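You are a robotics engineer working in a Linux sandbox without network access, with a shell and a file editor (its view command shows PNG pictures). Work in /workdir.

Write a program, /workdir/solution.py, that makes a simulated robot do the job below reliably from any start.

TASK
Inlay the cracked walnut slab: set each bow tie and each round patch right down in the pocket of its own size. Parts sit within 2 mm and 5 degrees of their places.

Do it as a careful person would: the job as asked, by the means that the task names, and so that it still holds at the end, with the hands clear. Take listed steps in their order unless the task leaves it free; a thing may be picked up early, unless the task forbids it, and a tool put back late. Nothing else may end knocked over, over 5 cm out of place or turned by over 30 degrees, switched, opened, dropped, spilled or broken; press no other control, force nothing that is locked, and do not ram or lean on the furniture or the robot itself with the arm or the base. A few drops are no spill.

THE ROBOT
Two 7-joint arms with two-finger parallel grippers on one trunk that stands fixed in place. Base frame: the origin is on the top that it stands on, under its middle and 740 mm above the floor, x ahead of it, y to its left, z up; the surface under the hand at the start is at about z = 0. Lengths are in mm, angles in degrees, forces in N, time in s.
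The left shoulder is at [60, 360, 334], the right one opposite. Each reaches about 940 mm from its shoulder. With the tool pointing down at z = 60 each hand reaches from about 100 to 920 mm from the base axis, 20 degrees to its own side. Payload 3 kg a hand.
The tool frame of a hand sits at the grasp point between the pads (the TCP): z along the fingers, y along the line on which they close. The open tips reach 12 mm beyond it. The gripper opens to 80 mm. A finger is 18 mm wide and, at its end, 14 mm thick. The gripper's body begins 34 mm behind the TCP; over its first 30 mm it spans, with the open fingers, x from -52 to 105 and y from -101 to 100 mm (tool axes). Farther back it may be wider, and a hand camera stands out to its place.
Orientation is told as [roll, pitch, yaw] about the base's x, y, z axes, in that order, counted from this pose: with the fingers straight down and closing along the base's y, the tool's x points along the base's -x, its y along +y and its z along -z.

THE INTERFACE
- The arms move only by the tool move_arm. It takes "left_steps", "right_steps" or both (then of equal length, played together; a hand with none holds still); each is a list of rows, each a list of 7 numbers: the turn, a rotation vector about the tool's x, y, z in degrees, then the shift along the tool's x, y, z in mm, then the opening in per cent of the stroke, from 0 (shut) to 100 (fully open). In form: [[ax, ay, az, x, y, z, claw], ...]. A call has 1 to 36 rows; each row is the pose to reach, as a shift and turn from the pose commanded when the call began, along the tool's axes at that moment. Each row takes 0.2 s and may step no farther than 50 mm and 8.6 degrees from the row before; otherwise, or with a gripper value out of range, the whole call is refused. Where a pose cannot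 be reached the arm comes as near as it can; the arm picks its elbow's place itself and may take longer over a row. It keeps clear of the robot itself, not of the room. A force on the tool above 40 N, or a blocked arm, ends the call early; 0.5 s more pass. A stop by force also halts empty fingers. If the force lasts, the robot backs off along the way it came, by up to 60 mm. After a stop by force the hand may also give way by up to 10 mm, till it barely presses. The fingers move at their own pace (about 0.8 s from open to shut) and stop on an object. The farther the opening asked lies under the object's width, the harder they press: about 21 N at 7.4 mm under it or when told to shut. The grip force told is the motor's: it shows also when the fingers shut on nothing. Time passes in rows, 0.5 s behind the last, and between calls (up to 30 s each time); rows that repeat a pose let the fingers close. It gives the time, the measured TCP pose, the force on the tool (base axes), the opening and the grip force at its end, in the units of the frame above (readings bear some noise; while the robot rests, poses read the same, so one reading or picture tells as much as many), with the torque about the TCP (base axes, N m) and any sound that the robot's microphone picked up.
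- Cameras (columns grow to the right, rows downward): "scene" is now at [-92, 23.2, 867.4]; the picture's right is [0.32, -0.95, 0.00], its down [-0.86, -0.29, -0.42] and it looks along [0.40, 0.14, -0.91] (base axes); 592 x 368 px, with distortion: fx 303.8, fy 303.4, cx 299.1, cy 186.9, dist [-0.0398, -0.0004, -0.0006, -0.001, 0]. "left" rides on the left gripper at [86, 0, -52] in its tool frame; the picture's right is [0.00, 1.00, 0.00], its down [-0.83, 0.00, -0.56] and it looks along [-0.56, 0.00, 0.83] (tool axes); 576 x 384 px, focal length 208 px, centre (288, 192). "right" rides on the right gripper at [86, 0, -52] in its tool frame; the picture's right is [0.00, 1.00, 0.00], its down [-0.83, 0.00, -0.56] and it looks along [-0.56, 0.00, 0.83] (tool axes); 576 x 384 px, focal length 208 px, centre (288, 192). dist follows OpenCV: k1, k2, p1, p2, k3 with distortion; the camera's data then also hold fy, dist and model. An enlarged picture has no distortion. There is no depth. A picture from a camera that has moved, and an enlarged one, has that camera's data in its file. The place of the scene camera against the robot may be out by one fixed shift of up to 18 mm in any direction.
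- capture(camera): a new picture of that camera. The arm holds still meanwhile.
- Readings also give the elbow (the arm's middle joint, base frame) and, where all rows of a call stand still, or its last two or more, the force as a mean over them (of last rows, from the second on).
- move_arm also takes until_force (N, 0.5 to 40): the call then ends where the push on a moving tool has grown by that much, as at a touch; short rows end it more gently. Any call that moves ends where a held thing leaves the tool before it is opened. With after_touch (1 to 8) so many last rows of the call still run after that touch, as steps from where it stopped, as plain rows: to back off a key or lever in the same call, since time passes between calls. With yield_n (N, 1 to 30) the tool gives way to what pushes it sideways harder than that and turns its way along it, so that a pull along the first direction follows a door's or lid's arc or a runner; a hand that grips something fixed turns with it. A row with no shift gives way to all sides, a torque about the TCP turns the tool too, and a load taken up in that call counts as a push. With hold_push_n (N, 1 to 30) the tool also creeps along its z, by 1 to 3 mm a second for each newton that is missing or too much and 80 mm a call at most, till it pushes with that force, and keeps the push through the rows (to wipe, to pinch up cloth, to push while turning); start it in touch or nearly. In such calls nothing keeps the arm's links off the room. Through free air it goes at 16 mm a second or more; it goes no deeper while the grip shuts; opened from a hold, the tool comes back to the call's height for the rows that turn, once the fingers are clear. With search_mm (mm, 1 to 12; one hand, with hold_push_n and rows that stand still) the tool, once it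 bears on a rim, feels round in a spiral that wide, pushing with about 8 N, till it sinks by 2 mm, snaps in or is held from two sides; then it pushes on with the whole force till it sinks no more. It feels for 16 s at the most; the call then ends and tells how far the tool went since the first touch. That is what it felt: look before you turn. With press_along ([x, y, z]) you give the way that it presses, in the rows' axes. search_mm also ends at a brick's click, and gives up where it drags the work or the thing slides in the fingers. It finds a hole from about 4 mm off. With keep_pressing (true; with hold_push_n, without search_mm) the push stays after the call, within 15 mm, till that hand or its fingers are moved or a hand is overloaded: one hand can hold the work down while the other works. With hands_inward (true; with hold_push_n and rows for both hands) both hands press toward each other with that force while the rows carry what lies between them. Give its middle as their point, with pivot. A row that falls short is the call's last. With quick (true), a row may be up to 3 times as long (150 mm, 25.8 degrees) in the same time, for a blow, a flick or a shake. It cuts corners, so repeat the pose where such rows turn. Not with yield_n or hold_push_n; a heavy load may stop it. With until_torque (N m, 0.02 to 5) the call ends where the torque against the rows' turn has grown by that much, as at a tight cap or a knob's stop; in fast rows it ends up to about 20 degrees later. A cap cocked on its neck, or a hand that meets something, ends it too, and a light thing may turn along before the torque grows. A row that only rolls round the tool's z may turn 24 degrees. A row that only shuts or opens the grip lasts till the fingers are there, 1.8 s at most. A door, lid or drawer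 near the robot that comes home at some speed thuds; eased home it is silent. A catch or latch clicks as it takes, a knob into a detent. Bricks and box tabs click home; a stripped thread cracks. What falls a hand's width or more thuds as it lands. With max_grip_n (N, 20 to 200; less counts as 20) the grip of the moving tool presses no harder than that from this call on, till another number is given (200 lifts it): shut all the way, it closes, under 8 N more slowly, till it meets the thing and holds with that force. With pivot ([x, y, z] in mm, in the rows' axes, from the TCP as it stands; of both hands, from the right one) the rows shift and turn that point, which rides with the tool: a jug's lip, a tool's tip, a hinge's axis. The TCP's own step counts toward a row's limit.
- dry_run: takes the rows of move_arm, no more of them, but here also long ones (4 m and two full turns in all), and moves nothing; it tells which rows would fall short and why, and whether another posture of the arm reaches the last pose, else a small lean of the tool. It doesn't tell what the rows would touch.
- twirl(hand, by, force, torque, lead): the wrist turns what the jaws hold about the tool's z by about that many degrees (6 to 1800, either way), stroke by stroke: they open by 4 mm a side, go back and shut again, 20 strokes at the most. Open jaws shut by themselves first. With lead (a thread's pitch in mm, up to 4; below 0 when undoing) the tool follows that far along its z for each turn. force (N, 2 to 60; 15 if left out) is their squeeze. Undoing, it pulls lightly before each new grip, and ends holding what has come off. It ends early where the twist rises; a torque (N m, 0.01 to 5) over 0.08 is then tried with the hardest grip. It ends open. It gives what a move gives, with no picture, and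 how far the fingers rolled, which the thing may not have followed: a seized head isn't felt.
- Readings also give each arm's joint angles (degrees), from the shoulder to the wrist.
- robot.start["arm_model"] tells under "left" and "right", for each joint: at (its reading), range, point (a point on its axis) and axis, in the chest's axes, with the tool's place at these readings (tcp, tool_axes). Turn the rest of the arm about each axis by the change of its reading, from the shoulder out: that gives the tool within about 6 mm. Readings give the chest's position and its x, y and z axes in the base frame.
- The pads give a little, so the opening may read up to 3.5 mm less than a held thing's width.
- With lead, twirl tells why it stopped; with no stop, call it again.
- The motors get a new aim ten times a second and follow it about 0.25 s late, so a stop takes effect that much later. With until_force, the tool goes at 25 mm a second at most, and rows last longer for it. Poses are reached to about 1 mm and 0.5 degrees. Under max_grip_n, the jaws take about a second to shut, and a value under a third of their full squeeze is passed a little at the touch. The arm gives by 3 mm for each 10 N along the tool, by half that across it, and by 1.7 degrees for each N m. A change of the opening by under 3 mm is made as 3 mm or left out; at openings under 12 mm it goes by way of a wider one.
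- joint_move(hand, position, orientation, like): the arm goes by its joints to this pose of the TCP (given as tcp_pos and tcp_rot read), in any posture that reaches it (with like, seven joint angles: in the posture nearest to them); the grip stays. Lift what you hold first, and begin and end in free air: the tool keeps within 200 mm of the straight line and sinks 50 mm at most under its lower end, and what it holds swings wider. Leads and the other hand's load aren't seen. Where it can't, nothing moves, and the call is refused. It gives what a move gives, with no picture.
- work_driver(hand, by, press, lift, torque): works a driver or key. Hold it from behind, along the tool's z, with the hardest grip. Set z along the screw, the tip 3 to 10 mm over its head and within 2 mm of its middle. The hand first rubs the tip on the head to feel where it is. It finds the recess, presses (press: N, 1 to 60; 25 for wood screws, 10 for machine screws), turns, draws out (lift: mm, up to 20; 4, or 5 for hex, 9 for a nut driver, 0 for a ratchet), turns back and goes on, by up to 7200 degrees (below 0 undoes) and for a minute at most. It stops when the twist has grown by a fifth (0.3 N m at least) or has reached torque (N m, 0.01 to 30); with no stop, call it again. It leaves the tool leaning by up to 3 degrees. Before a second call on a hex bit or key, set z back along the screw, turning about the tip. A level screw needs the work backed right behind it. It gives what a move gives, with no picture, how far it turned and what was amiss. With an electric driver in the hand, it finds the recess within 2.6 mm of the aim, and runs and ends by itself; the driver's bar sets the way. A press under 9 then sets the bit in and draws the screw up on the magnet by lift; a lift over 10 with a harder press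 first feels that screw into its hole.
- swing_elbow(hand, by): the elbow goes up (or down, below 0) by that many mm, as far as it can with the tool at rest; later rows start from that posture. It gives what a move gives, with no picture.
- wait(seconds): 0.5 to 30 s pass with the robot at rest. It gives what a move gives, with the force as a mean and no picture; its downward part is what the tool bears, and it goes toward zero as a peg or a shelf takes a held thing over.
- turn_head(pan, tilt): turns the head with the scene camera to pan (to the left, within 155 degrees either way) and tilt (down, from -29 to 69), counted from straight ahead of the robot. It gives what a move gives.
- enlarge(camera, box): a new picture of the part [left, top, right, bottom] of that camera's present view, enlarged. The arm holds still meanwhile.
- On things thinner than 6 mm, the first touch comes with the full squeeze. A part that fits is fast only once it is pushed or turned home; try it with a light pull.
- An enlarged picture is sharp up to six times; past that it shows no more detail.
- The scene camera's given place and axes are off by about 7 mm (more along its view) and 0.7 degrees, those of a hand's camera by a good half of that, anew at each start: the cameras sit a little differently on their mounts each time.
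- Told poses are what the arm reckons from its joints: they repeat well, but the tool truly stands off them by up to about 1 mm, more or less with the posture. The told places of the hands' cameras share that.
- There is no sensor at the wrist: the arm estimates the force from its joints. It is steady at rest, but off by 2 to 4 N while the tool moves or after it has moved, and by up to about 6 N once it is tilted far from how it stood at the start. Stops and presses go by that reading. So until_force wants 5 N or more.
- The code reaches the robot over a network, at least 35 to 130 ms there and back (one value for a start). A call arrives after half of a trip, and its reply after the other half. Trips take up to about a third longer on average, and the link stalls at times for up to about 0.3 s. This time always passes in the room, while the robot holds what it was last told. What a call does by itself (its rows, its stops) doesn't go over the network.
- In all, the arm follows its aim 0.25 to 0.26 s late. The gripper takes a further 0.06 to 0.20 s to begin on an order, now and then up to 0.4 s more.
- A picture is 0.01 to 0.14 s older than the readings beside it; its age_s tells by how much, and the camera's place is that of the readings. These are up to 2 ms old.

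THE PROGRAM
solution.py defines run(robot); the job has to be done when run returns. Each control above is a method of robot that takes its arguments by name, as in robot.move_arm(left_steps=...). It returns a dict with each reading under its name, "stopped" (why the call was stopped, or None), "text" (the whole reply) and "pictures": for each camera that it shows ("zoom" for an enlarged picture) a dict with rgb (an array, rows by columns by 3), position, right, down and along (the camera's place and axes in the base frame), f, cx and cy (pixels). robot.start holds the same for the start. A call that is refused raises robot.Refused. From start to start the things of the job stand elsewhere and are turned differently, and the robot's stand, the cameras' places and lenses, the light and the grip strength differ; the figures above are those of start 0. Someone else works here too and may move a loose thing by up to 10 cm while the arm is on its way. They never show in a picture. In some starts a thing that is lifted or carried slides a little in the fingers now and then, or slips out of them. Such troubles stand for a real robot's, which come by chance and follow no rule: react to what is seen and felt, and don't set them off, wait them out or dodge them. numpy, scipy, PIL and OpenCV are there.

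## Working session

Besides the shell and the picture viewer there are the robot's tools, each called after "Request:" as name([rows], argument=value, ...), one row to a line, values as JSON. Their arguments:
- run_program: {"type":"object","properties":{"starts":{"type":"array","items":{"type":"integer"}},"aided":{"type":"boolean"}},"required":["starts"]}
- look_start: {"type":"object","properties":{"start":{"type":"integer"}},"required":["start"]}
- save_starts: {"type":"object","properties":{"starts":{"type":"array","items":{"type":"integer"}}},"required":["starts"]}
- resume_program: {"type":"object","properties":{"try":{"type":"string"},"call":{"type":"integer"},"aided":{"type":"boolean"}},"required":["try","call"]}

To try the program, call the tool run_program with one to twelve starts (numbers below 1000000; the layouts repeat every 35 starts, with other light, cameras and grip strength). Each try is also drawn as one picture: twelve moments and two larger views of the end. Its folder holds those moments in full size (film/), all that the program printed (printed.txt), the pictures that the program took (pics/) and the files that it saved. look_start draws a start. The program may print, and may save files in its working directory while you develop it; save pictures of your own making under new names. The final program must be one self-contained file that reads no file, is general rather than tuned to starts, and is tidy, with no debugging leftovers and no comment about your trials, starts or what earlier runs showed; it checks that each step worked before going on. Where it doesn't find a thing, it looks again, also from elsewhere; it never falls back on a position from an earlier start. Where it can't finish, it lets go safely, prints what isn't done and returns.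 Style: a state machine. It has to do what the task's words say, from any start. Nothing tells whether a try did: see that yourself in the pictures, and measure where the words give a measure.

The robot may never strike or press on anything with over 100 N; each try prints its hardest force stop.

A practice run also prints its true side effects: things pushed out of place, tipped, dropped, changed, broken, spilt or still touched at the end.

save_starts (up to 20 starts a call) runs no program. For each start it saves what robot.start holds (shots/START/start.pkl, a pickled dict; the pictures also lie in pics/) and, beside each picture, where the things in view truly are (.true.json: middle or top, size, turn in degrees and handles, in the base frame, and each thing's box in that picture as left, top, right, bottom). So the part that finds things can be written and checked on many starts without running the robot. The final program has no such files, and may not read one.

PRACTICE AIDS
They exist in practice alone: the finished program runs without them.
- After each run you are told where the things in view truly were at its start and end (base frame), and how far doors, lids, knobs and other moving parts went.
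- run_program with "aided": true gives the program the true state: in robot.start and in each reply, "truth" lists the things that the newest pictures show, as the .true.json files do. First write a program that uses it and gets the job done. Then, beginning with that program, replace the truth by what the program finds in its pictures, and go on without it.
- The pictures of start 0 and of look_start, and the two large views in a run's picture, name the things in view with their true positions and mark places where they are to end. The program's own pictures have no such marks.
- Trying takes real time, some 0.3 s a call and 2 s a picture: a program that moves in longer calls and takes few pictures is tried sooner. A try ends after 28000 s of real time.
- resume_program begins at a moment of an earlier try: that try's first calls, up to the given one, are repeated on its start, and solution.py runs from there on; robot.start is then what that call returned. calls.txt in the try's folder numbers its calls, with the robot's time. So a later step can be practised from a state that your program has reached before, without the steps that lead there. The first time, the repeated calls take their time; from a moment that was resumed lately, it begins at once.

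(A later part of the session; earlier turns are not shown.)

```bash
cd /workdir; ls; ls src dev; wc -l src/*; cat dev/build.sh
```

```text
__pycache__
dev
pics
runs
shots
solution.py
src
start0
tmp
dev:
base.py
build.sh
c1.py
e1.py
e2.py
e3.py
e4.py
e5.py
e6.py
e7.py
e8.py
e9.py
geo1.py
geo2.py
k1.py
k2.py
k3.py
k4.py
k5.py
log.py
mont.py
p1.py
p2.py
p3.py
p4.py
v0.py
v1.py
v2.py
v3.py

src:
a_head.py
b_vision.py
c_kin.py
d_arm.py
e_find.py
f_room.py
g_job.py
  109 src/a_head.py
  294 src/b_vision.py
  126 src/c_kin.py
  104 src/d_arm.py
  230 src/e_find.py
  337 src/f_room.py
  466 src/g_job.py
 1666 total
#!/bin/bash
# dev/build.sh [dev] : concatenate src/ into solution.py; with "dev" the logging wrapper is appended
cd /workdir; cat src/[a-g]_*.py > solution.py
[ "$1" = dev ] && cat dev/log.py $2 >> solution.py
python3 -m py_compile solution.py && wc -l solution.py
```

```bash
cd /workdir; cat src/a_head.py src/b_vision.py
```

```text
"""Inlay the cracked walnut slab: seat every bow tie and round patch in its pocket.

Lengths are in mm, angles in degrees, forces in N.  Poses are 4 x 4 matrices in
the base frame; a part's own frame sits at its middle, with x along a bow tie.
"""
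from dataclasses import dataclass
from enum import Enum, auto
from functools import lru_cache
from itertools import compress, product

import cv2
import numpy as np
from scipy.ndimage import gaussian_filter1d
from scipy.optimize import least_squares, minimize
from scipy.sparse.csgraph import dijkstra
from scipy.spatial.transform import Rotation

# The kit, in the order of the leaflet: (form, length or diameter).
KIT = [("tie", 96), ("tie", 84), ("tie", 72), ("tie", 72), ("tie", 60), ("tie", 60),
       ("tie", 48), ("tie", 48), ("round", 35), ("round", 30), ("round", 25),
       ("round", 20), ("round", 20)]
KINDS = list(dict.fromkeys(KIT))
FORMS = ("tie", "round")
THICK = 21.0                     # of every part
CHAMFER = 1.0
TIE_END, TIE_WAIST = 0.38, 0.16  # widths as shares of the length
POCKET_PLAY = 0.15               # on each side
POCKET_DEPTH = 10.0
SLAB_TOP = 39.0
SLAB_SIZE = (470.0, 266.0)
LEAFLET_SIZE = (420.0, 193.0, 265.0)
WORK_AREA = (390.0, 630.0)       # the bench, beyond and to each side of the slab's middle
SIDE = {"left": 1, "right": -1}


# ------------------------------------------------------------------ poses

def frame(position=(0, 0, 0), axes=None):
    pose = np.eye(4)
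    pose[:3, 3] = position
    if axes is not None:
        pose[:3, :3] = axes
    return pose


def turn(vector):
    """The rotation matrix of a rotation vector."""
    return Rotation.from_rotvec(np.array(vector, float), degrees=True).as_matrix()


def turn_of(axes):
    """The rotation vector of a rotation matrix."""
    return Rotation.from_matrix(axes).as_rotvec(degrees=True)


def upright(position, yaw=0.0):
    return frame(position, turn([0, 0, yaw]))


def step(six):
    """The pose change of a shift and a rotation vector."""
    return frame(six[:3], turn(six[3:]))


def moved(pose, shift):
    return frame(pose[:3, 3] + shift, pose[:3, :3])


def between(a, b, share):
    spin = turn(share * turn_of(a[:3, :3].T @ b[:3, :3]))
    return frame(a[:3, 3] + share * (b[:3, 3] - a[:3, 3]), a[:3, :3] @ spin)


def apply(pose, points):
    return np.asarray(points, float) @ pose[:3, :3].T + pose[:3, 3]


def yaw_of(pose):
    return np.degrees(np.arctan2(pose[1, 0], pose[0, 0]))


def tilt_of(pose):
    """How far the pose's z stands off the vertical, either way up."""
    return np.degrees(np.arccos(min(1.0, abs(pose[2, 2]))))


def apart(a, b):
    """The level distance between two poses."""
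    return np.linalg.norm(a[:2, 3] - b[:2, 3])


def wrap(angle, period=360.0):
    return (angle + period / 2) % period - period / 2


def unit(v):
    return v / np.maximum(np.linalg.norm(v, axis=-1, keepdims=True), 1e-12)


inv = np.linalg.inv
UP = np.array([0.0, 0.0, 1.0])
FINGERS_DOWN = np.diag([-1.0, 1.0, -1.0])


def hand_pose(position, yaw=0.0, pitch=0.0, roll=0.0):
    axes = Rotation.from_euler("xyz", [roll, pitch, yaw], degrees=True).as_matrix()
    return frame(position, axes @ FINGERS_DOWN)


# ------------------------------------------------------------------ shapes

def rim(kind, inset):
    """The outline of a kind, drawn in by an inset, as convex polygons."""
    form, size = kind
    if form == "round":
        a = np.linspace(0, 2 * np.pi, 72, endpoint=False)
        return [np.c_[np.cos(a), np.sin(a)] * (size / 2 - inset)]
    slope = TIE_END - TIE_WAIST
    end, waist = size / 2 - inset, TIE_WAIST * size / 2 - inset * np.hypot(1, slope)
    wide = waist + slope * end
    half = np.array([[0, -waist], [end, -wide], [end, wide], [0, waist]])
    return [half, -half]


def layers(kind, levels):
    """Convex pieces made of outlines at (height, inset) levels."""
    rings = [[np.c_[p, np.full(len(p), z)] for p in rim(kind, inset)] for z, inset in levels]
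    return [np.vstack(piece) for piece in zip(*rings)]


@lru_cache(None)
def part_shape(kind):
    h = THICK / 2
    return layers(kind, [(-h, CHAMFER), (CHAMFER - h, 0), (h - CHAMFER, 0), (h, CHAMFER)])


@lru_cache(None)
def layers_coarse(kind):
    """A part's shape with fewer corners, drawn in by the half pixel that drawing it adds."""
    pieces = layers(kind, [(z * (THICK / 2 - 0.5), 0.5) for z in (-1, 1)])
    return [piece[::3 if kind[0] == "round" else 1] for piece in pieces]


@lru_cache(None)
def pocket_shape(kind):
    return layers(kind, [(0, -POCKET_PLAY)])


def half_size(kind):
    form, size = kind
    return np.array([size, size * TIE_END if form == "tie" else size, THICK]) / 2


def corners(half):
    return np.array([[x, y, z] for x in (-1, 1) for y in (-1, 1) for z in (-1, 1)]) * half


@dataclass(eq=False)
class Box:
    pose: np.ndarray
    half: np.ndarray

    def distance(self, points):
        out = np.abs(apply(inv(self.pose), points)) - self.half
        return np.linalg.norm(np.maximum(out, 0), axis=-1) + np.minimum(out.max(-1), 0)

    def blocks(self, eye, points):
        """Whether the box lies between an eye and each point."""
        local = inv(self.pose)
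        start = apply(local, eye)
        way = apply(local, points) - start + 1e-9
        a, b = (-self.half - start) / way, (self.half - start) / way
        enter, leave = np.minimum(a, b).max(-1), np.maximum(a, b).min(-1)
        return (enter < leave) & (enter < 1) & (leave > 0)


class Drum(Box):
    """An upright cylinder."""

    def distance(self, points):
        x, y, z = np.moveaxis(apply(inv(self.pose), points), -1, 0)
        return super().distance(apply(self.pose, np.stack([np.hypot(x, y), 0 * y, z], -1)))


def hand_boxes(tool, width):
    """What hides things from a hand's own camera: its fingers and its body."""
    boxes = [Box(tool @ frame([0, 0, -64]), np.array([24, 105, 31]))]
    for s in (-1, 1):
        boxes.append(Box(tool @ frame([0, s * (width / 2 + 9), 0]), np.array([11, 8.5, 14])))
        boxes.append(Box(tool @ frame([0, s * (width / 2 + 19), -22]), np.array([13, 15, 13])))
    return boxes


# ------------------------------------------------------------------ pictures

class View:
    """A picture, the pose of its camera, and the things known to stand in its way."""

    def __init__(self, picture, mount, cast, blockers):
        axes = np.stack([picture[k] for k in ("right", "down", "along")], 1)
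        self.told = frame(picture["position"], Rotation.from_matrix(axes).as_matrix())
        self.pose = self.told @ mount
        self.f = picture["f"]
        self.centre = np.array([picture["cx"], picture["cy"]]) - 0.5
        self.rgb = picture["rgb"].astype(np.float32)
        self.size = np.array(self.rgb.shape[1::-1])
        self.blockers = list(blockers)
        log = np.log(cv2.GaussianBlur(self.rgb, (0, 0), 0.8) + 4)
        self.hue = -np.diff(log, axis=-1) - np.float32(cast)  # log red/green, log green/blue
        self.light = log[..., 1]

    def balance(self):
        """Make the dark bench grey, and give the change of hue that this took."""
        cast = np.median(self.hue[self.light < np.percentile(self.light, 30)], 0)
        self.hue -= cast
        return cast

    def project(self, points, pose=None):
        local = apply(inv(self.pose if pose is None else pose), points)
        return local[..., :2] / np.maximum(local[..., 2:], 1e-3) * self.f + self.centre

    def pixels_per_mm(self, point):
        return self.f / max(apply(inv(self.pose), point)[2], 1.0)

    def sees(self, points, border=3):
        uv = self.project(points)
        seen = ((uv >= border) & (uv < self.size - border)).all(-1)
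        for box in self.blockers:
            seen &= ~box.blocks(self.pose[:3, 3], points)
        return seen

    def sample(self, image, points):
        uv = self.project(points).astype(np.float32)
        return cv2.remap(np.float32(image), uv[..., 0], uv[..., 1], cv2.INTER_LINEAR)

    def stuff(self, form):
        """How much each pixel looks like maple (for a tie) or red wood (for a round)."""
        red, yellow = self.hue[..., 0], self.hue[..., 1]
        if form == "round":
            return ramp(red - 0.5 * np.maximum(yellow, 0), 0.19, 0.27)
        return (ramp(yellow, 0.05, 0.11) * ramp(red, -0.07, -0.03)
                * ramp(0.68 * yellow - red, -0.02, 0.02))

    def walnut(self):
        red, yellow = self.hue[..., 0], self.hue[..., 1]
        return ramp(red, 0.06, 0.12) * ramp(red - 0.45 * yellow, -0.02, 0.03)

    def paper(self):
        grey = ramp(-np.abs(self.hue).max(-1), -0.25, -0.15)
        return grey * ramp(self.light - np.percentile(self.light, 15), 0.6, 0.9)


def ramp(x, low, high):
    return np.clip((x - low) / (high - low), 0, 1)


def grid(low, high, z):
    """A level grid of points, 1 mm apart, with x along its columns."""
    x, y = np.meshgrid(np.arange(low[0], high[0]), np.arange(low[1], high[1]))
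    return np.stack([x, y, np.full(x.shape, z)], -1).astype(float)


def visible(view, points):
    """Which points of a grid a view shows."""
    coarse = view.sees(points[::4, ::4]).astype(np.uint8)
    return cv2.resize(coarse, points.shape[1::-1], interpolation=cv2.INTER_NEAREST) > 0


@lru_cache(None)
def stencil(kind, yaw):
    """Weights that give 1 on an outline of this kind with nothing round it."""
    half = kind[1] // 2 + 12

    def drawn(inset):
        image = np.zeros((2 * half + 1,) * 2, np.uint8)
        for polygon in rim(kind, inset):
            points = polygon @ turn([0, 0, yaw])[:2, :2].T + half
            cv2.fillConvexPoly(image, np.int32(np.round(points * 16)), 1, shift=4)
        return image.astype(np.float32)
    inside, around = drawn(1.0), drawn(-4.0) - drawn(-1.0)
    return inside / inside.sum() - around / around.sum()


def find_outlines(plan, low, kinds, least):
    """The outlines of these kinds in a top view, best first: (kind, [x, y], yaw, score)."""
    count, _, boxes, _ = cv2.connectedComponentsWithStats(np.uint8(plan > 0.5))
    marks = np.zeros(plan.shape, np.uint8)
    for x, y, w, h, area in boxes[1:]:
        if area > 100:
            marks[max(y - 6, 0):y + h + 6, max(x - 6, 0):x + w + 6] = 1
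    count, _, boxes, _ = cv2.connectedComponentsWithStats(marks)
    found = []
    for x, y, w, h, _ in boxes[1:]:
        patch = np.float32(plan[y:y + h, x:x + w])
        tries = [(k, yaw) for k in kinds if k[1] < np.hypot(w, h)
                 for yaw in (range(-90, 90, 5) if k[0] == "tie" else [0])]
        best, which = np.zeros(patch.shape, np.float32), np.zeros(patch.shape, int)
        for i, (kind, yaw) in enumerate(tries):
            score = cv2.filter2D(patch, -1, stencil(kind, yaw), borderType=cv2.BORDER_CONSTANT)
            which[score > best] = i
            best = np.maximum(best, score)
        while best.max() > least:
            row, column = np.unravel_index(best.argmax(), best.shape)
            kind, yaw = tries[which[row, column]]
            found.append((kind, np.array(low) + [x + column, y + row], yaw, float(best.max())))
            box = corners(half_size(kind) + 6)[::2, :2] @ turn([0, 0, yaw])[:2, :2].T
            cv2.fillConvexPoly(best, cv2.convexHull(np.int32(box + [column, row])), 0)
    return sorted(found, key=lambda f: -f[3])


def silhouette(view, pieces, pose):
    """Points (in the shape's frame) round a shape's outline in a view, and outward normals."""
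    hulls = []
    for piece in pieces:
        uv = view.project(apply(pose, piece))
        order = cv2.convexHull(np.float32(uv), returnPoints=False).ravel()
        order = np.append(order, order[0])
        hulls.append((piece[order], uv[order]))
    points, normals = [], []
    for i, (solid, flat) in enumerate(hulls):
        sides = np.diff(flat, axis=0)
        length = np.linalg.norm(sides, axis=1) + 1e-9
        ends = np.cumsum(length)
        stations = (np.arange(90) + 0.5) / 90 * ends[-1]
        k = np.searchsorted(ends, stations)
        share = 1 - (ends[k] - stations) / length[k]
        point = solid[k] + share[:, None] * (solid[k + 1] - solid[k])
        uv = view.project(apply(pose, point))
        normal = unit(sides[k] @ [[0, -1], [1, 0]])
        normal *= np.sign(((uv - flat.mean(0)) * normal).sum(1))[:, None]
        for _, other in hulls[:i] + hulls[i + 1:]:
            free = [cv2.pointPolygonTest(np.float32(other), tuple(p), True) < -2 for p in uv]
            point, normal, uv = point[free], normal[free], uv[free]
        points.append(point)
        normals.append(normal)
    return np.vstack(points), np.vstack(normals)


def find_edges(view, mask, uv, normals, reach, sharp):
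    """How far along each normal the mask ends (pixels), and whether it clearly does."""
    steps = np.arange(-reach - 6, reach + 6.1, 0.5)
    lines = np.float32(uv[:, None] + normals[:, None] * steps[:, None])

    def along(image):
        return cv2.remap(image, lines[..., 0], lines[..., 1], cv2.INTER_LINEAR,
                         borderMode=cv2.BORDER_REPLICATE)
    fall = -gaussian_filter1d(along(np.float32(mask)), 3.0, axis=1, order=1) * 7.5
    fall[:, np.abs(steps) > reach] = 0
    at = (fall * (1 - 0.4 * np.abs(steps) / reach)).argmax(1)
    rows = np.arange(len(uv))
    clear = fall[rows, at] > 0.3
    if not sharp:
        return steps[at], clear
    change = np.linalg.norm(gaussian_filter1d(along(view.rgb), 1.6, axis=1, order=1), axis=-1)
    at = np.where(np.abs(steps - steps[at, None]) <= 2, change, 0).argmax(1).clip(1, len(steps) - 2)
    a, b, c = (change[rows, at + d] for d in (-1, 0, 1))
    peak = (b >= a) & (b >= c)
    return steps[at] + 0.25 * (c - a) / np.maximum(2 * b - a - c, 1e-6) * peak, clear & peak


@dataclass
class Fit:
    pose: np.ndarray
    scale: float
    seen: float   # the share of the outline that is in view
    agree: float  # the share of that which lies on an edge


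def fit_shape(view, mask, pieces, guess, slack, reach=4.0, stretch=1e-4):
    """Fit a shape's outline to the edges of a mask.

    slack holds the expected errors of the guess along and about its own axes, stretch
    that of the size; reach is how far off (mm) the edges may lie at first.
    """
    sigma = np.append(np.maximum(slack, 1e-3), stretch)
    x = np.zeros(7)
    per_mm = view.pixels_per_mm(guess[:3, 3])

    def image_of(x, points):
        return view.project(apply(guess @ step(x[:6]), points * (1 + x[6])))
    for share in (1, 1, 0.6, 0.35, 0.2, 0, 0):
        pose = guess @ step(x[:6])
        points, normals = silhouette(view, pieces, pose)
        seen = view.sees(apply(pose, points))
        if seen.sum() < 12:
            return Fit(pose, 1.0, 0.0, 0.0)
        points, normals = points[seen], normals[seen]
        span = max(share * reach * per_mm, 3.0)
        uv = image_of(x, points)
        off, clear = find_edges(view, mask, uv, normals, span, sharp=share == 0)
        edge = (uv * normals).sum(1) + off
        slope = np.stack([((image_of(x + d, points) - uv) * normals).sum(1) / 1e-3
                          for d in np.eye(7) * 1e-3], 1)
        noise = max(0.3 * share * span, 0.6)
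        for _ in range(6):
            miss = edge - (image_of(x, points) * normals).sum(1)
            weight = clear / (1 + (miss / noise) ** 2) ** 2 / (1 + share * 3) ** 2
            normal = slope.T @ (slope * weight[:, None]) + np.diag(sigma ** -2.0)
            x = x + np.linalg.solve(normal, slope.T @ (weight * miss) - x / sigma ** 2)
    good = clear & (np.abs(miss) < max(1.0, 0.25 * per_mm))
    return Fit(guess @ step(x[:6]), 1 + x[6], seen.mean(), good.mean())
```

```bash
cd /workdir; cat src/c_kin.py src/d_arm.py
```

```text
# ------------------------------------------------------------------ arm geometry

def spins(axis, angles):
    """Rotation matrices about one axis by many angles (radians)."""
    k = np.cross(np.eye(3), axis)
    a = np.asarray(angles)[..., None, None]
    return np.eye(3) + np.sin(a) * k + (1 - np.cos(a)) * (k @ k)


def angle_about(axis, u, v):
    """The turn about an axis that brings u toward v (radians)."""
    return np.arctan2(np.cross(u, v) @ axis, (u * v).sum(-1) - (u @ axis) * (v @ axis))


def two_turns(first, second, u, v, branch):
    """Angles a, b about two square axes with spin(first, a) spin(second, b) u = v."""
    along_first, along_second = v @ first, u @ second
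    rest = (u * u).sum(-1) - along_first ** 2 - along_second ** 2
    across = branch * np.sqrt(np.where(rest >= 0, rest, np.nan))
    middle = (along_first[..., None] * first + along_second[..., None] * second
              + across[..., None] * np.cross(first, second))
    return angle_about(first, middle, v), angle_about(second, u, middle)


def rotate(matrices, v):
    return (matrices @ v[..., None])[..., 0]


POST = np.array([[0, 0, 15, 50], [0, 0, 60, 42], [35, 0, 95, 32], [-25, 0, 95, 32],
                 [-80, 0, 100, 35]] + [[17 - 0.226 * z, 0, z, 32] for z in range(130, 900, 40)])
GRIPPER = np.array([[0, y, z, 26] for y in (-78, -39, 0, 39, 78) for z in (-59, -95)]
                   + [[90, 0, -60, 22], [55, 0, -80, 14], [-38, 0, -60, 20]], float)


class Chain:
    """One arm's kinematics, and balls that cover its links."""

    def __init__(self, model, chest, tool, side):
        self.at = np.array(model["at"])
        self.low, self.high = np.array(model["range"]).T
        self.point = np.array(model["point"]) + chest
        self.axis = unit(np.array(model["axis"]))
        self.tool = tool
        self.shoulder = shoulder = self.point[0]
        elbow, wrist, flange = self.point[[3, 4, 6]]
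        foot, axis, z = shoulder * [1, 1, 0], self.axis, tool[:3, 2]
        upper = unit(self.point[2] - shoulder)
        fore = axis[4] * np.sign(axis[4] @ (wrist - elbow))
        inner = -side * axis[5]
        self.base = Drum(frame(foot), np.array([102, 102, 145]))
        balls = [(0, foot + [0, 0, h], 73) for h in range(160, 300, 40)]
        balls += [(1, shoulder + s * axis[1], 76) for s in (-78, -39, 0, 39, 78)]
        balls += [(2, shoulder + s * upper, 60) for s in (80, 150, 220)]
        balls += [(3, elbow + s * axis[3], 60) for s in (-55, 0, 55)]
        balls += [(4, wrist - s * fore, 57) for s in (340, 280, 220)]
        balls += [(5, wrist - s * fore + t * inner, r)
                  for s, t, r in ((150, 50, 42), (80, 80, 36), (0, 70, 52))]
        balls += [(6, wrist, 46)] + [(6, flange - s * z, 46) for s in (150, 107, 65)]
        balls += [(7, flange - 30 * z, 46)]
        balls += [(7, apply(tool, b[:3]), b[3]) for b in GRIPPER]
        self.link, self.centre, self.radius = (np.array(c) for c in zip(*balls))

    def carried(self, q):
        """How far each link has come from the model's posture, as rotations and shifts."""
        change = np.radians(np.atleast_2d(q) - self.at)
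        rot, shift = [np.tile(np.eye(3), (len(change), 1, 1))], [np.zeros((len(change), 3))]
        for j in range(7):
            own = spins(self.axis[j], change[:, j])
            shift.append(shift[-1] + rotate(rot[-1], self.point[j] - own @ self.point[j]))
            rot.append(rot[-1] @ own)
        return np.stack(rot, 1), np.stack(shift, 1)

    def place(self, q):
        """The balls' centres and the tool's pose in each posture."""
        rot, shift = self.carried(q)
        centres = rotate(rot[:, self.link], self.centre) + shift[:, self.link]
        tools = np.tile(np.eye(4), (len(rot), 1, 1))
        tools[:, :3, :3], tools[:, :3, 3] = rot[:, 7], shift[:, 7]
        return centres, tools @ self.tool

    def postures(self, pose, spare=2.5):
        """A fine sample of the postures that reach a pose, with room in every joint."""
        a, shoulder, elbow, wrist = self.axis, self.shoulder, self.point[3], self.point[4]
        last = np.radians(np.arange(self.low[6], self.high[6], 2.0) - self.at[6])
        last = np.tile(last, 4)
        wrist_way = np.repeat([1, 1, -1, -1], len(last) // 4)
        shoulder_way = np.repeat([1, -1, 1, -1], len(last) // 4)
        goal = pose @ inv(self.tool)
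        undo = spins(a[6], -last)
        whole = goal[:3, :3] @ undo
        reach = apply(goal, undo @ (wrist - self.point[6]) + self.point[6]) - shoulder
        u, v = wrist - elbow, shoulder - elbow
        with np.errstate(invalid="ignore"):
            cosine = (u @ u + v @ v - (reach ** 2).sum(1)) / (2 * np.sqrt((u @ u) * (v @ v)))
            inside = angle_about(a[3], u, v)
            bend = inside - np.sign(inside) * np.arccos(cosine)
        bent = spins(a[3], bend)
        back = bent.transpose(0, 2, 1) @ v - u
        q5, q6 = two_turns(a[4], a[5], -rotate(whole.transpose(0, 2, 1), reach), back, wrist_way)
        first = whole @ (bent @ spins(a[4], q5) @ spins(a[5], q6)).transpose(0, 2, 1)
        q1, q2 = two_turns(a[0], a[1], np.tile(a[2], (len(last), 1)), first @ a[2], shoulder_way)
        rest = (spins(a[0], q1) @ spins(a[1], q2)).transpose(0, 2, 1) @ first
        q3 = angle_about(a[2], np.tile(a[1], (len(last), 1)), rest @ a[1])
        q = self.at + np.degrees(np.stack([q1, q2, q3, bend, q5, q6, last], 1))
        middle = (self.low + self.high) / 2
        q = middle + wrap(q[np.isfinite(q).all(1)] - middle)
        return q[((q > self.low + spare) & (q < self.high - spare)).all(1)]

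    def effort(self, q):
        """How far postures are from the easy one, with the elbow up and no joint near its end."""
        spare = np.minimum(q - self.low, self.high - q)
        return (np.abs(q[:, 2]) + 0.4 * np.abs(q[:, 4]) + 4 * np.maximum(15 - spare, 0).sum(1)
                + 3 * np.maximum(55 - q[:, 3], 0))

    def own_gap(self, centres, others):
        """The least gap between the arm and itself, the head's post or other balls."""
        def gap(mine, where, radii):
            far = np.linalg.norm(centres[:, mine, None] - where[:, None], axis=-1)
            return (far - self.radius[mine, None] - radii).min((1, 2))
        trunk, upper = self.link <= 1, self.link == 2
        return np.minimum.reduce([
            gap(self.link >= 5, centres[:, trunk], self.radius[trunk]),
            gap(self.link >= 6, centres[:, upper], self.radius[upper]),
            gap(self.link >= 2, others[None, :, :3], others[:, 3])])


# ------------------------------------------------------------------ one arm and its camera

CAMERA = frame([86, 0, -52], np.array([[0, 1, 0], [-0.829, 0, -0.559], [-0.559, 0, 0.829]]).T)
STROKE = 80.0


class Arm:
    """Moves one hand, keeps its readings, and takes pictures with its camera."""

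    def __init__(self, robot, name):
        self.robot, self.name, self.side = robot, name, SIDE[name]
        self.read(robot.start)
        self.chain = Chain(robot.start["arm_model"][name],
                           np.array(robot.start["chest position"]), self.pose, self.side)
        aside = self.chain.postures(hand_pose([490, self.side * 620, 430], self.side * 30))
        self.parked = aside[self.chain.effort(aside).argmin()]
        self.opening = self.width
        self.mount = np.eye(4)  # the camera's true place against its told one
        self.cast = np.zeros(2)  # the camera's colour cast
        self.lens = robot.start["pictures"][name]

    def read(self, reply):
        def own(key):
            return np.array(reply[f"{self.name}_{key}"], float)
        self.pose = hand_pose(own("tcp_pos"), *own("tcp_rot")[::-1])
        self.joints, self.width = own("joint angles"), float(own("width"))
        self.force, self.stopped = own("contact_force"), reply.get("stopped")

    def play(self, rows, **options):
        claw = float(np.clip(100 * self.opening / STROKE, 0, 100))
        steps = [[*map(float, row), claw] for row in rows]
        self.read(self.robot.move_arm(**{f"{self.name}_steps": steps}, **options))

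    def rows_to(self, goal, pace):
        change = inv(self.pose) @ goal
        row = np.r_[turn_of(change[:3, :3]), change[:3, 3]]
        count = int(max(np.linalg.norm(row[:3]) / 6, np.linalg.norm(row[3:]) / pace)) + 1
        return [row * (k + 1) / count for k in range(count)]

    def go(self, goal, pace=25.0, **options):
        """Move the tool straight to a pose, by pace mm a row.  True if nothing stopped it."""
        while True:
            rows = self.rows_to(goal, pace)
            self.play(rows[:36], **options)
            if self.stopped or len(rows) <= 36:
                return not self.stopped

    def miss(self, goal):
        """How far the tool is off a pose, as the shift of a point 40 mm from the TCP."""
        change = inv(self.pose) @ goal
        return np.hypot(np.linalg.norm(change[:3, 3]), 0.7 * np.linalg.norm(turn_of(change[:3, :3])))

    def push(self, force, **options):
        """Press straight down with a force."""
        down = -self.pose[2, :3]
        self.play([np.zeros(6)] * 3, hold_push_n=force, press_along=down.tolist(), **options)

    def rest(self):
        self.read(self.robot.wait(seconds=0.6))

    def jaws(self, opening):
        self.opening = opening
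        self.play([np.zeros(6)] * 2)

    def swing(self, posture):
        """Go to a posture by the joints.  True if it got there."""
        pose = self.chain.place(posture)[1][0]
        angles = Rotation.from_matrix(pose[:3, :3] @ FINGERS_DOWN).as_euler("xyz", degrees=True)
        try:
            self.read(self.robot.joint_move(hand=self.name, position=pose[:3, 3].tolist(),
                                            orientation=angles.tolist(), like=posture.tolist()))
        except self.robot.Refused:
            self.stopped = None
            return False
        return not self.stopped

    def follow(self, route, stride):
        """Go through postures in hops of at most stride mm.  Gives the hop that failed, if any."""
        for goal in route:
            line = np.linspace(self.joints, goal, 9)
            length = np.linalg.norm(np.diff(self.chain.place(line)[1][:, :3, 3], axis=0), axis=1).sum()
            hops = int(max(length / stride, np.abs(goal - self.joints).max() / 60)) + 1
            for posture in np.linspace(self.joints, goal, hops + 1)[1:]:
                if not self.swing(posture) or np.abs(self.joints - posture).max() > 25:
                    return posture
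        return None

    def look(self, points=None, blockers=()):
        """A view from the hand's camera, enlarged to the given points if there are any."""
        if points is None:
            picture = self.robot.capture(camera=self.name)["pictures"][self.name]
        else:
            local = apply(inv(self.pose @ CAMERA @ self.mount), points)
            uv = (local[:, :2] / np.maximum(local[:, 2:], 10) * self.lens["f"]
                  + [self.lens["cx"], self.lens["cy"]])
            size = np.array(self.lens["rgb"].shape[1::-1])
            low, high = uv.min(0).clip(0, size), uv.max(0).clip(0, size)
            span = size * np.clip(((high - low) / size).max(), 1 / 6, 1)
            low = ((low + high - span) / 2).clip(0, size - span)
            box = [int(round(v)) for v in (*low, *(low + span))]
            picture = self.robot.enlarge(camera=self.name, box=box)["pictures"]["zoom"]
        return View(picture, self.mount, self.cast, [*hand_boxes(self.pose, self.width), *blockers])
```

```bash
cd /workdir; cat src/e_find.py
```

```text
# ------------------------------------------------------------------ finding things

@dataclass(eq=False)
class Part:
    kind: tuple
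    pose: np.ndarray
    examined: bool = False  # its pose comes from several views, and need not be level

    @property
    def box(self):
        return Box(self.pose, half_size(self.kind))


@dataclass(eq=False)
class Pocket:
    kind: tuple
    pose: np.ndarray  # at the middle of its rim
    filled: bool = False
    failures: int = 0

    @property
    def seat(self):
        return moved(self.pose, [0, 0, THICK / 2 - POCKET_DEPTH])


def leaflet_boxes(pose):
    """Boxes that cover a folded leaflet standing at a pose, with room to spare."""
    length, depth, height = LEAFLET_SIZE
    return [Box(pose @ frame([0, 0, (k + 0.5) * height / 5]),
                np.array([length / 2, depth / 2 * (1 - k / 5), height / 10]) + 8) for k in range(5)]


def top_view(views, mask_of, points):
    """A mask over a grid of points, as all the views that show a point agree on it."""
    plan = np.full(points.shape[:2], np.inf)
    for view in views:
        plan = np.where(visible(view, points), np.minimum(plan, view.sample(mask_of(view), points)), plan)
    return np.where(np.isfinite(plan), plan, 0)


def find_slab(views):
    """The box of the slab, or None."""
    low = np.array([50, -650])
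    plan = np.uint8(top_view(views, View.walnut, grid(low, [700, 650], SLAB_TOP)) > 0.5)
    plan = cv2.morphologyEx(plan, cv2.MORPH_CLOSE, np.ones((9, 9)))
    plan = cv2.morphologyEx(plan, cv2.MORPH_OPEN, np.ones((35, 35)))
    for outline in cv2.findContours(plan, cv2.RETR_EXTERNAL, cv2.CHAIN_APPROX_SIMPLE)[0]:
        middle, size, yaw = cv2.minAreaRect(outline)
        if np.abs(np.sort(size)[::-1] - SLAB_SIZE).max() < 45:
            pose = upright([*(low + middle), SLAB_TOP / 2], yaw + 90 * (size[0] < size[1]))
            return Box(pose, np.array([*SLAB_SIZE, SLAB_TOP]) / 2)
    return None


def find_leaflet(view, slab):
    """The pose of the leaflet, from the line where its paper meets the bench, or None."""
    x, y = slab.pose[:2, 3]
    points = grid([x + SLAB_SIZE[1] / 2, y - 480], [x + WORK_AREA[0], y + 480], 0)
    paper = cv2.morphologyEx(np.uint8(top_view([view], View.paper, points) > 0.5),
                             cv2.MORPH_OPEN, np.ones((7, 3)))
    rows = np.flatnonzero(paper.any(1))
    front = points[rows, paper[rows].argmax(1)]
    foot, best = front[:0], 0
    for yaw in np.arange(-35, 35, 0.5):
        depth = front @ turn([0, 0, yaw])[:, 0]
        near = np.abs(depth[::8, None] - depth) < 2.5
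        if near.sum(1).max(initial=0) > len(foot):
            foot, best = front[near[near.sum(1).argmax()]], yaw
    if len(foot) < 0.7 * LEAFLET_SIZE[0]:
        return None
    axes = turn([0, 0, best])
    ends = np.percentile(foot @ axes[:, 1], [0.5, 99.5])
    if abs(ends[1] - ends[0] - LEAFLET_SIZE[0]) > 25:
        return None
    return upright(axes @ [np.mean(foot @ axes[:, 0]) + LEAFLET_SIZE[1] / 2, ends.mean(), 0], best + 90)


def fit_pocket(view, kind, guess, stretch=1e-4):
    spin = 3 if kind[0] == "tie" else 0
    return fit_shape(view, -view.light / 0.7, pocket_shape(kind), guess, [3, 3, 0.3, 0, 0, spin],
                     stretch=stretch)


def find_pockets(view, slab):
    """The empty pockets that a view shows whole."""
    outline = apply(slab.pose, corners(slab.half))
    low = np.round(outline.min(0)[:2])
    points = grid(low, outline.max(0)[:2], SLAB_TOP)
    light = np.uint8(view.sample(view.light, points) * 40)
    dark = (cv2.medianBlur(light, 81).astype(float) - light) / 40
    plan = ramp(dark, 0.2, 0.55) * visible(view, points) * (slab.distance(points - [0, 0, 20]) < -8)
    pockets = []
    for kind, place, yaw, _ in find_outlines(plan, low, KINDS, 0.5):
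        fit = fit_pocket(view, kind, upright([*place, SLAB_TOP], yaw), stretch=0.04)
        if fit.seen > 0.9 and fit.agree > 0.5:
            pockets.append(Pocket(kind, fit.pose))
    return pockets


def calibrate(views, sightings, pockets):
    """The camera's mount and the pockets' places that make several views agree.

    sightings holds the pockets found in each view.  Also gives the median misfit in mm.
    """
    pairs = []
    for view, found in zip(views, sightings):
        for seen, (i, pocket) in product(found, enumerate(pockets)):
            if seen.kind == pocket.kind and apart(seen.pose, pocket.pose) < 22:
                pairs.append((view, i, view.project(seen.pose[:3, 3])))
    start = np.array([p.pose[:3, 3] for p in pockets])

    def places(x):
        return start + np.c_[x[6:].reshape(-1, 2), np.zeros(len(start))]

    def misfit(x):
        at, mount = places(x), step(x[:6])
        return np.concatenate([(view.project(at[i], view.told @ mount) - uv) / view.pixels_per_mm(at[i])
                               for view, i, uv in pairs])
    doubt = np.r_[6, 6, 8, 0.6, 0.6, 0.6, np.full(2 * len(start), 15)] / 0.3
    x = least_squares(lambda x: np.r_[misfit(x), x / doubt], np.zeros(len(doubt)),
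                      loss="soft_l1", f_scale=0.3).x
    return step(x[:6]), places(x), np.median(np.abs(misfit(x)))


def fit_part(view, part, reach=4.0):
    """Fit a part that lies still."""
    spin = 4 if part.kind[0] == "tie" else 0
    slack = [1.5, 1.5, 1.5, 2, 2, spin / 2] if part.examined else [3, 3, 0.3, 0, 0, spin]
    return fit_shape(view, view.stuff(part.kind[0]), part_shape(part.kind), part.pose, slack, reach,
                     stretch=0.004)


def find_parts(view, low, high, slab):
    """The parts that lie flat on the bench in an area."""
    foot, top = grid(low, high, 3), grid(low, high, THICK - 3)
    shown = visible(view, top) & (slab.distance(top) > -12)
    parts = []
    for form in FORMS:
        mask, kinds = view.stuff(form), [k for k in KINDS if k[0] == form]
        plan = np.minimum(view.sample(mask, foot), view.sample(mask, top)) * shown
        for kind, place, yaw, _ in find_outlines(plan, low, kinds, 0.5):
            guess = upright([*place, THICK / 2], yaw)
            fits = {k: fit_part(view, Part(k, guess)) for k in kinds if abs(k[1] - kind[1]) <= 12}
            kind, fit = max(fits.items(), key=lambda item: item[1].agree)
            if fit.seen > 0.6 and fit.agree > 0.6:
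                parts.append(Part(kind, fit.pose))
    return parts


def covered(view, parts, margin):
    """The pixels that show one of these parts, grown by a margin in mm."""
    image = np.zeros(view.light.shape, np.uint8)
    for part in parts:
        if view.pixels_per_mm(part.pose[:3, 3]) < view.f / 60:
            for piece in layers(part.kind, [(z * (THICK / 2 + margin), -margin) for z in (-1, 1)]):
                uv = view.project(apply(part.pose, piece))
                cv2.fillConvexPoly(image, cv2.convexHull(np.int32(np.round(uv))), 1)
    return image


def find_strays(view, low, high, slab, known):
    """Where an area shows the wood of a part that is none of the known ones: (form, place)."""
    points = grid(low, high, THICK / 2)
    points[..., 2] += SLAB_TOP * (slab.distance(points) < 0)
    free = visible(view, points) & (view.sample(covered(view, known, 4), points) == 0)
    strays = []
    for form in FORMS:
        plan = np.uint8((view.sample(view.stuff(form), points) > 0.6) & free)
        plan = cv2.morphologyEx(plan, cv2.MORPH_OPEN, np.ones((7, 7)))
        _, _, boxes, middles = cv2.connectedComponentsWithStats(plan)
        strays += [(form, points[int(y), int(x)]) for (*_, size), (x, y) in zip(boxes[1:], middles[1:])
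                   if 170 < size < 8000]
    return strays


def settled(part):
    """The same part, with the axes that its symmetry leaves free pointing upward."""
    axes = part.pose[:3, :3]
    if part.kind[0] == "round" and tilt_of(part.pose) > 3:
        axes = axes @ turn([0, 0, np.degrees(np.arctan2(axes[2, 1], axes[2, 0]))])
    flips = [np.diag(f) for f in ((1, 1, 1), (1, -1, -1), (-1, 1, -1), (-1, -1, 1))]
    axes = max((axes @ flip for flip in flips), key=lambda a: a[2, 2] + np.abs(a[2]) @ a[2] * 4)
    return Part(part.kind, frame(part.pose[:3, 3], axes), part.examined)


def find_any_pose(views, kinds, place, slab, known):
    """The part near a place, however it lies, whose outline best matches several views; or None."""
    masks = [view.stuff(kinds[0][0]) * (1 - covered(view, known, 1.5)) for view in views]
    low = place[:2] - 80

    def plans(z):
        points = grid(low, low + 160, z)
        return points, [view.sample(mask, points) > 0.5 for view, mask in zip(views, masks)]
    height = max(range(8, 90, 3), key=lambda z: np.min(plans(z)[1], 0).sum())
    points, seen = plans(height)
    core = np.min(seen, 0)
    if core.sum() < 60:
        return None
    middle = points[core].mean(0)
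    shown = [visible(view, points) & (view.sample(covered(view, known, 1.5), points) == 0)
             for view in views]
    floor = SLAB_TOP * (slab.distance(middle * [1, 1, 0] + 20 * UP) < -18)

    def mismatch(kind, pose):
        pieces = [apply(pose, piece) for piece in layers_coarse(kind)]
        both = either = 0
        for view, plan, care in zip(views, seen, shown):
            eye, drawn = view.pose[:3, 3], np.zeros(plan.shape, np.uint8)
            for piece in pieces:
                rays = np.maximum(piece, [-np.inf, -np.inf, floor]) - eye
                flat = eye[:2] + rays[:, :2] * (height - eye[2]) / rays[:, 2:] - low
                cv2.fillConvexPoly(drawn, cv2.convexHull(np.int32(flat * 16)), 1, shift=4)
            both += np.count_nonzero(drawn & plan & care)
            either += np.count_nonzero((drawn | plan) & care)
        sunk = max(floor - POCKET_DEPTH * (floor > 0) - min(p[:, 2].min() for p in pieces), 0)
        return 1 - both / max(either, 1) + 0.01 * sunk

    def polish(kind, pose):
        result = minimize(lambda x: mismatch(kind, pose @ step(x)), np.zeros(6), method="Nelder-Mead",
                          options={"initial_simplex": np.vstack([np.zeros(6), np.diag([4, 4, 4, 12, 12, 12])]),
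                                   "xatol": 0.3, "fatol": 0.002})
        return result.fun, kind, pose @ step(result.x)
    turns = product(range(0, 180, 15), (-60, -30, 0, 30, 60, 90), range(0, 180, 30))
    poses = [frame(middle, Rotation.from_euler("ZYX", t, degrees=True).as_matrix()) for t in turns]
    found = [polish(kind, pose) for kind in kinds
             for pose in sorted(poses, key=lambda p: mismatch(kind, p))[:6]]
    misfit, kind, pose = polish(*min(found, key=lambda f: f[0])[1:])
    return settled(Part(kind, pose, examined=True)) if misfit < 0.4 else None
```

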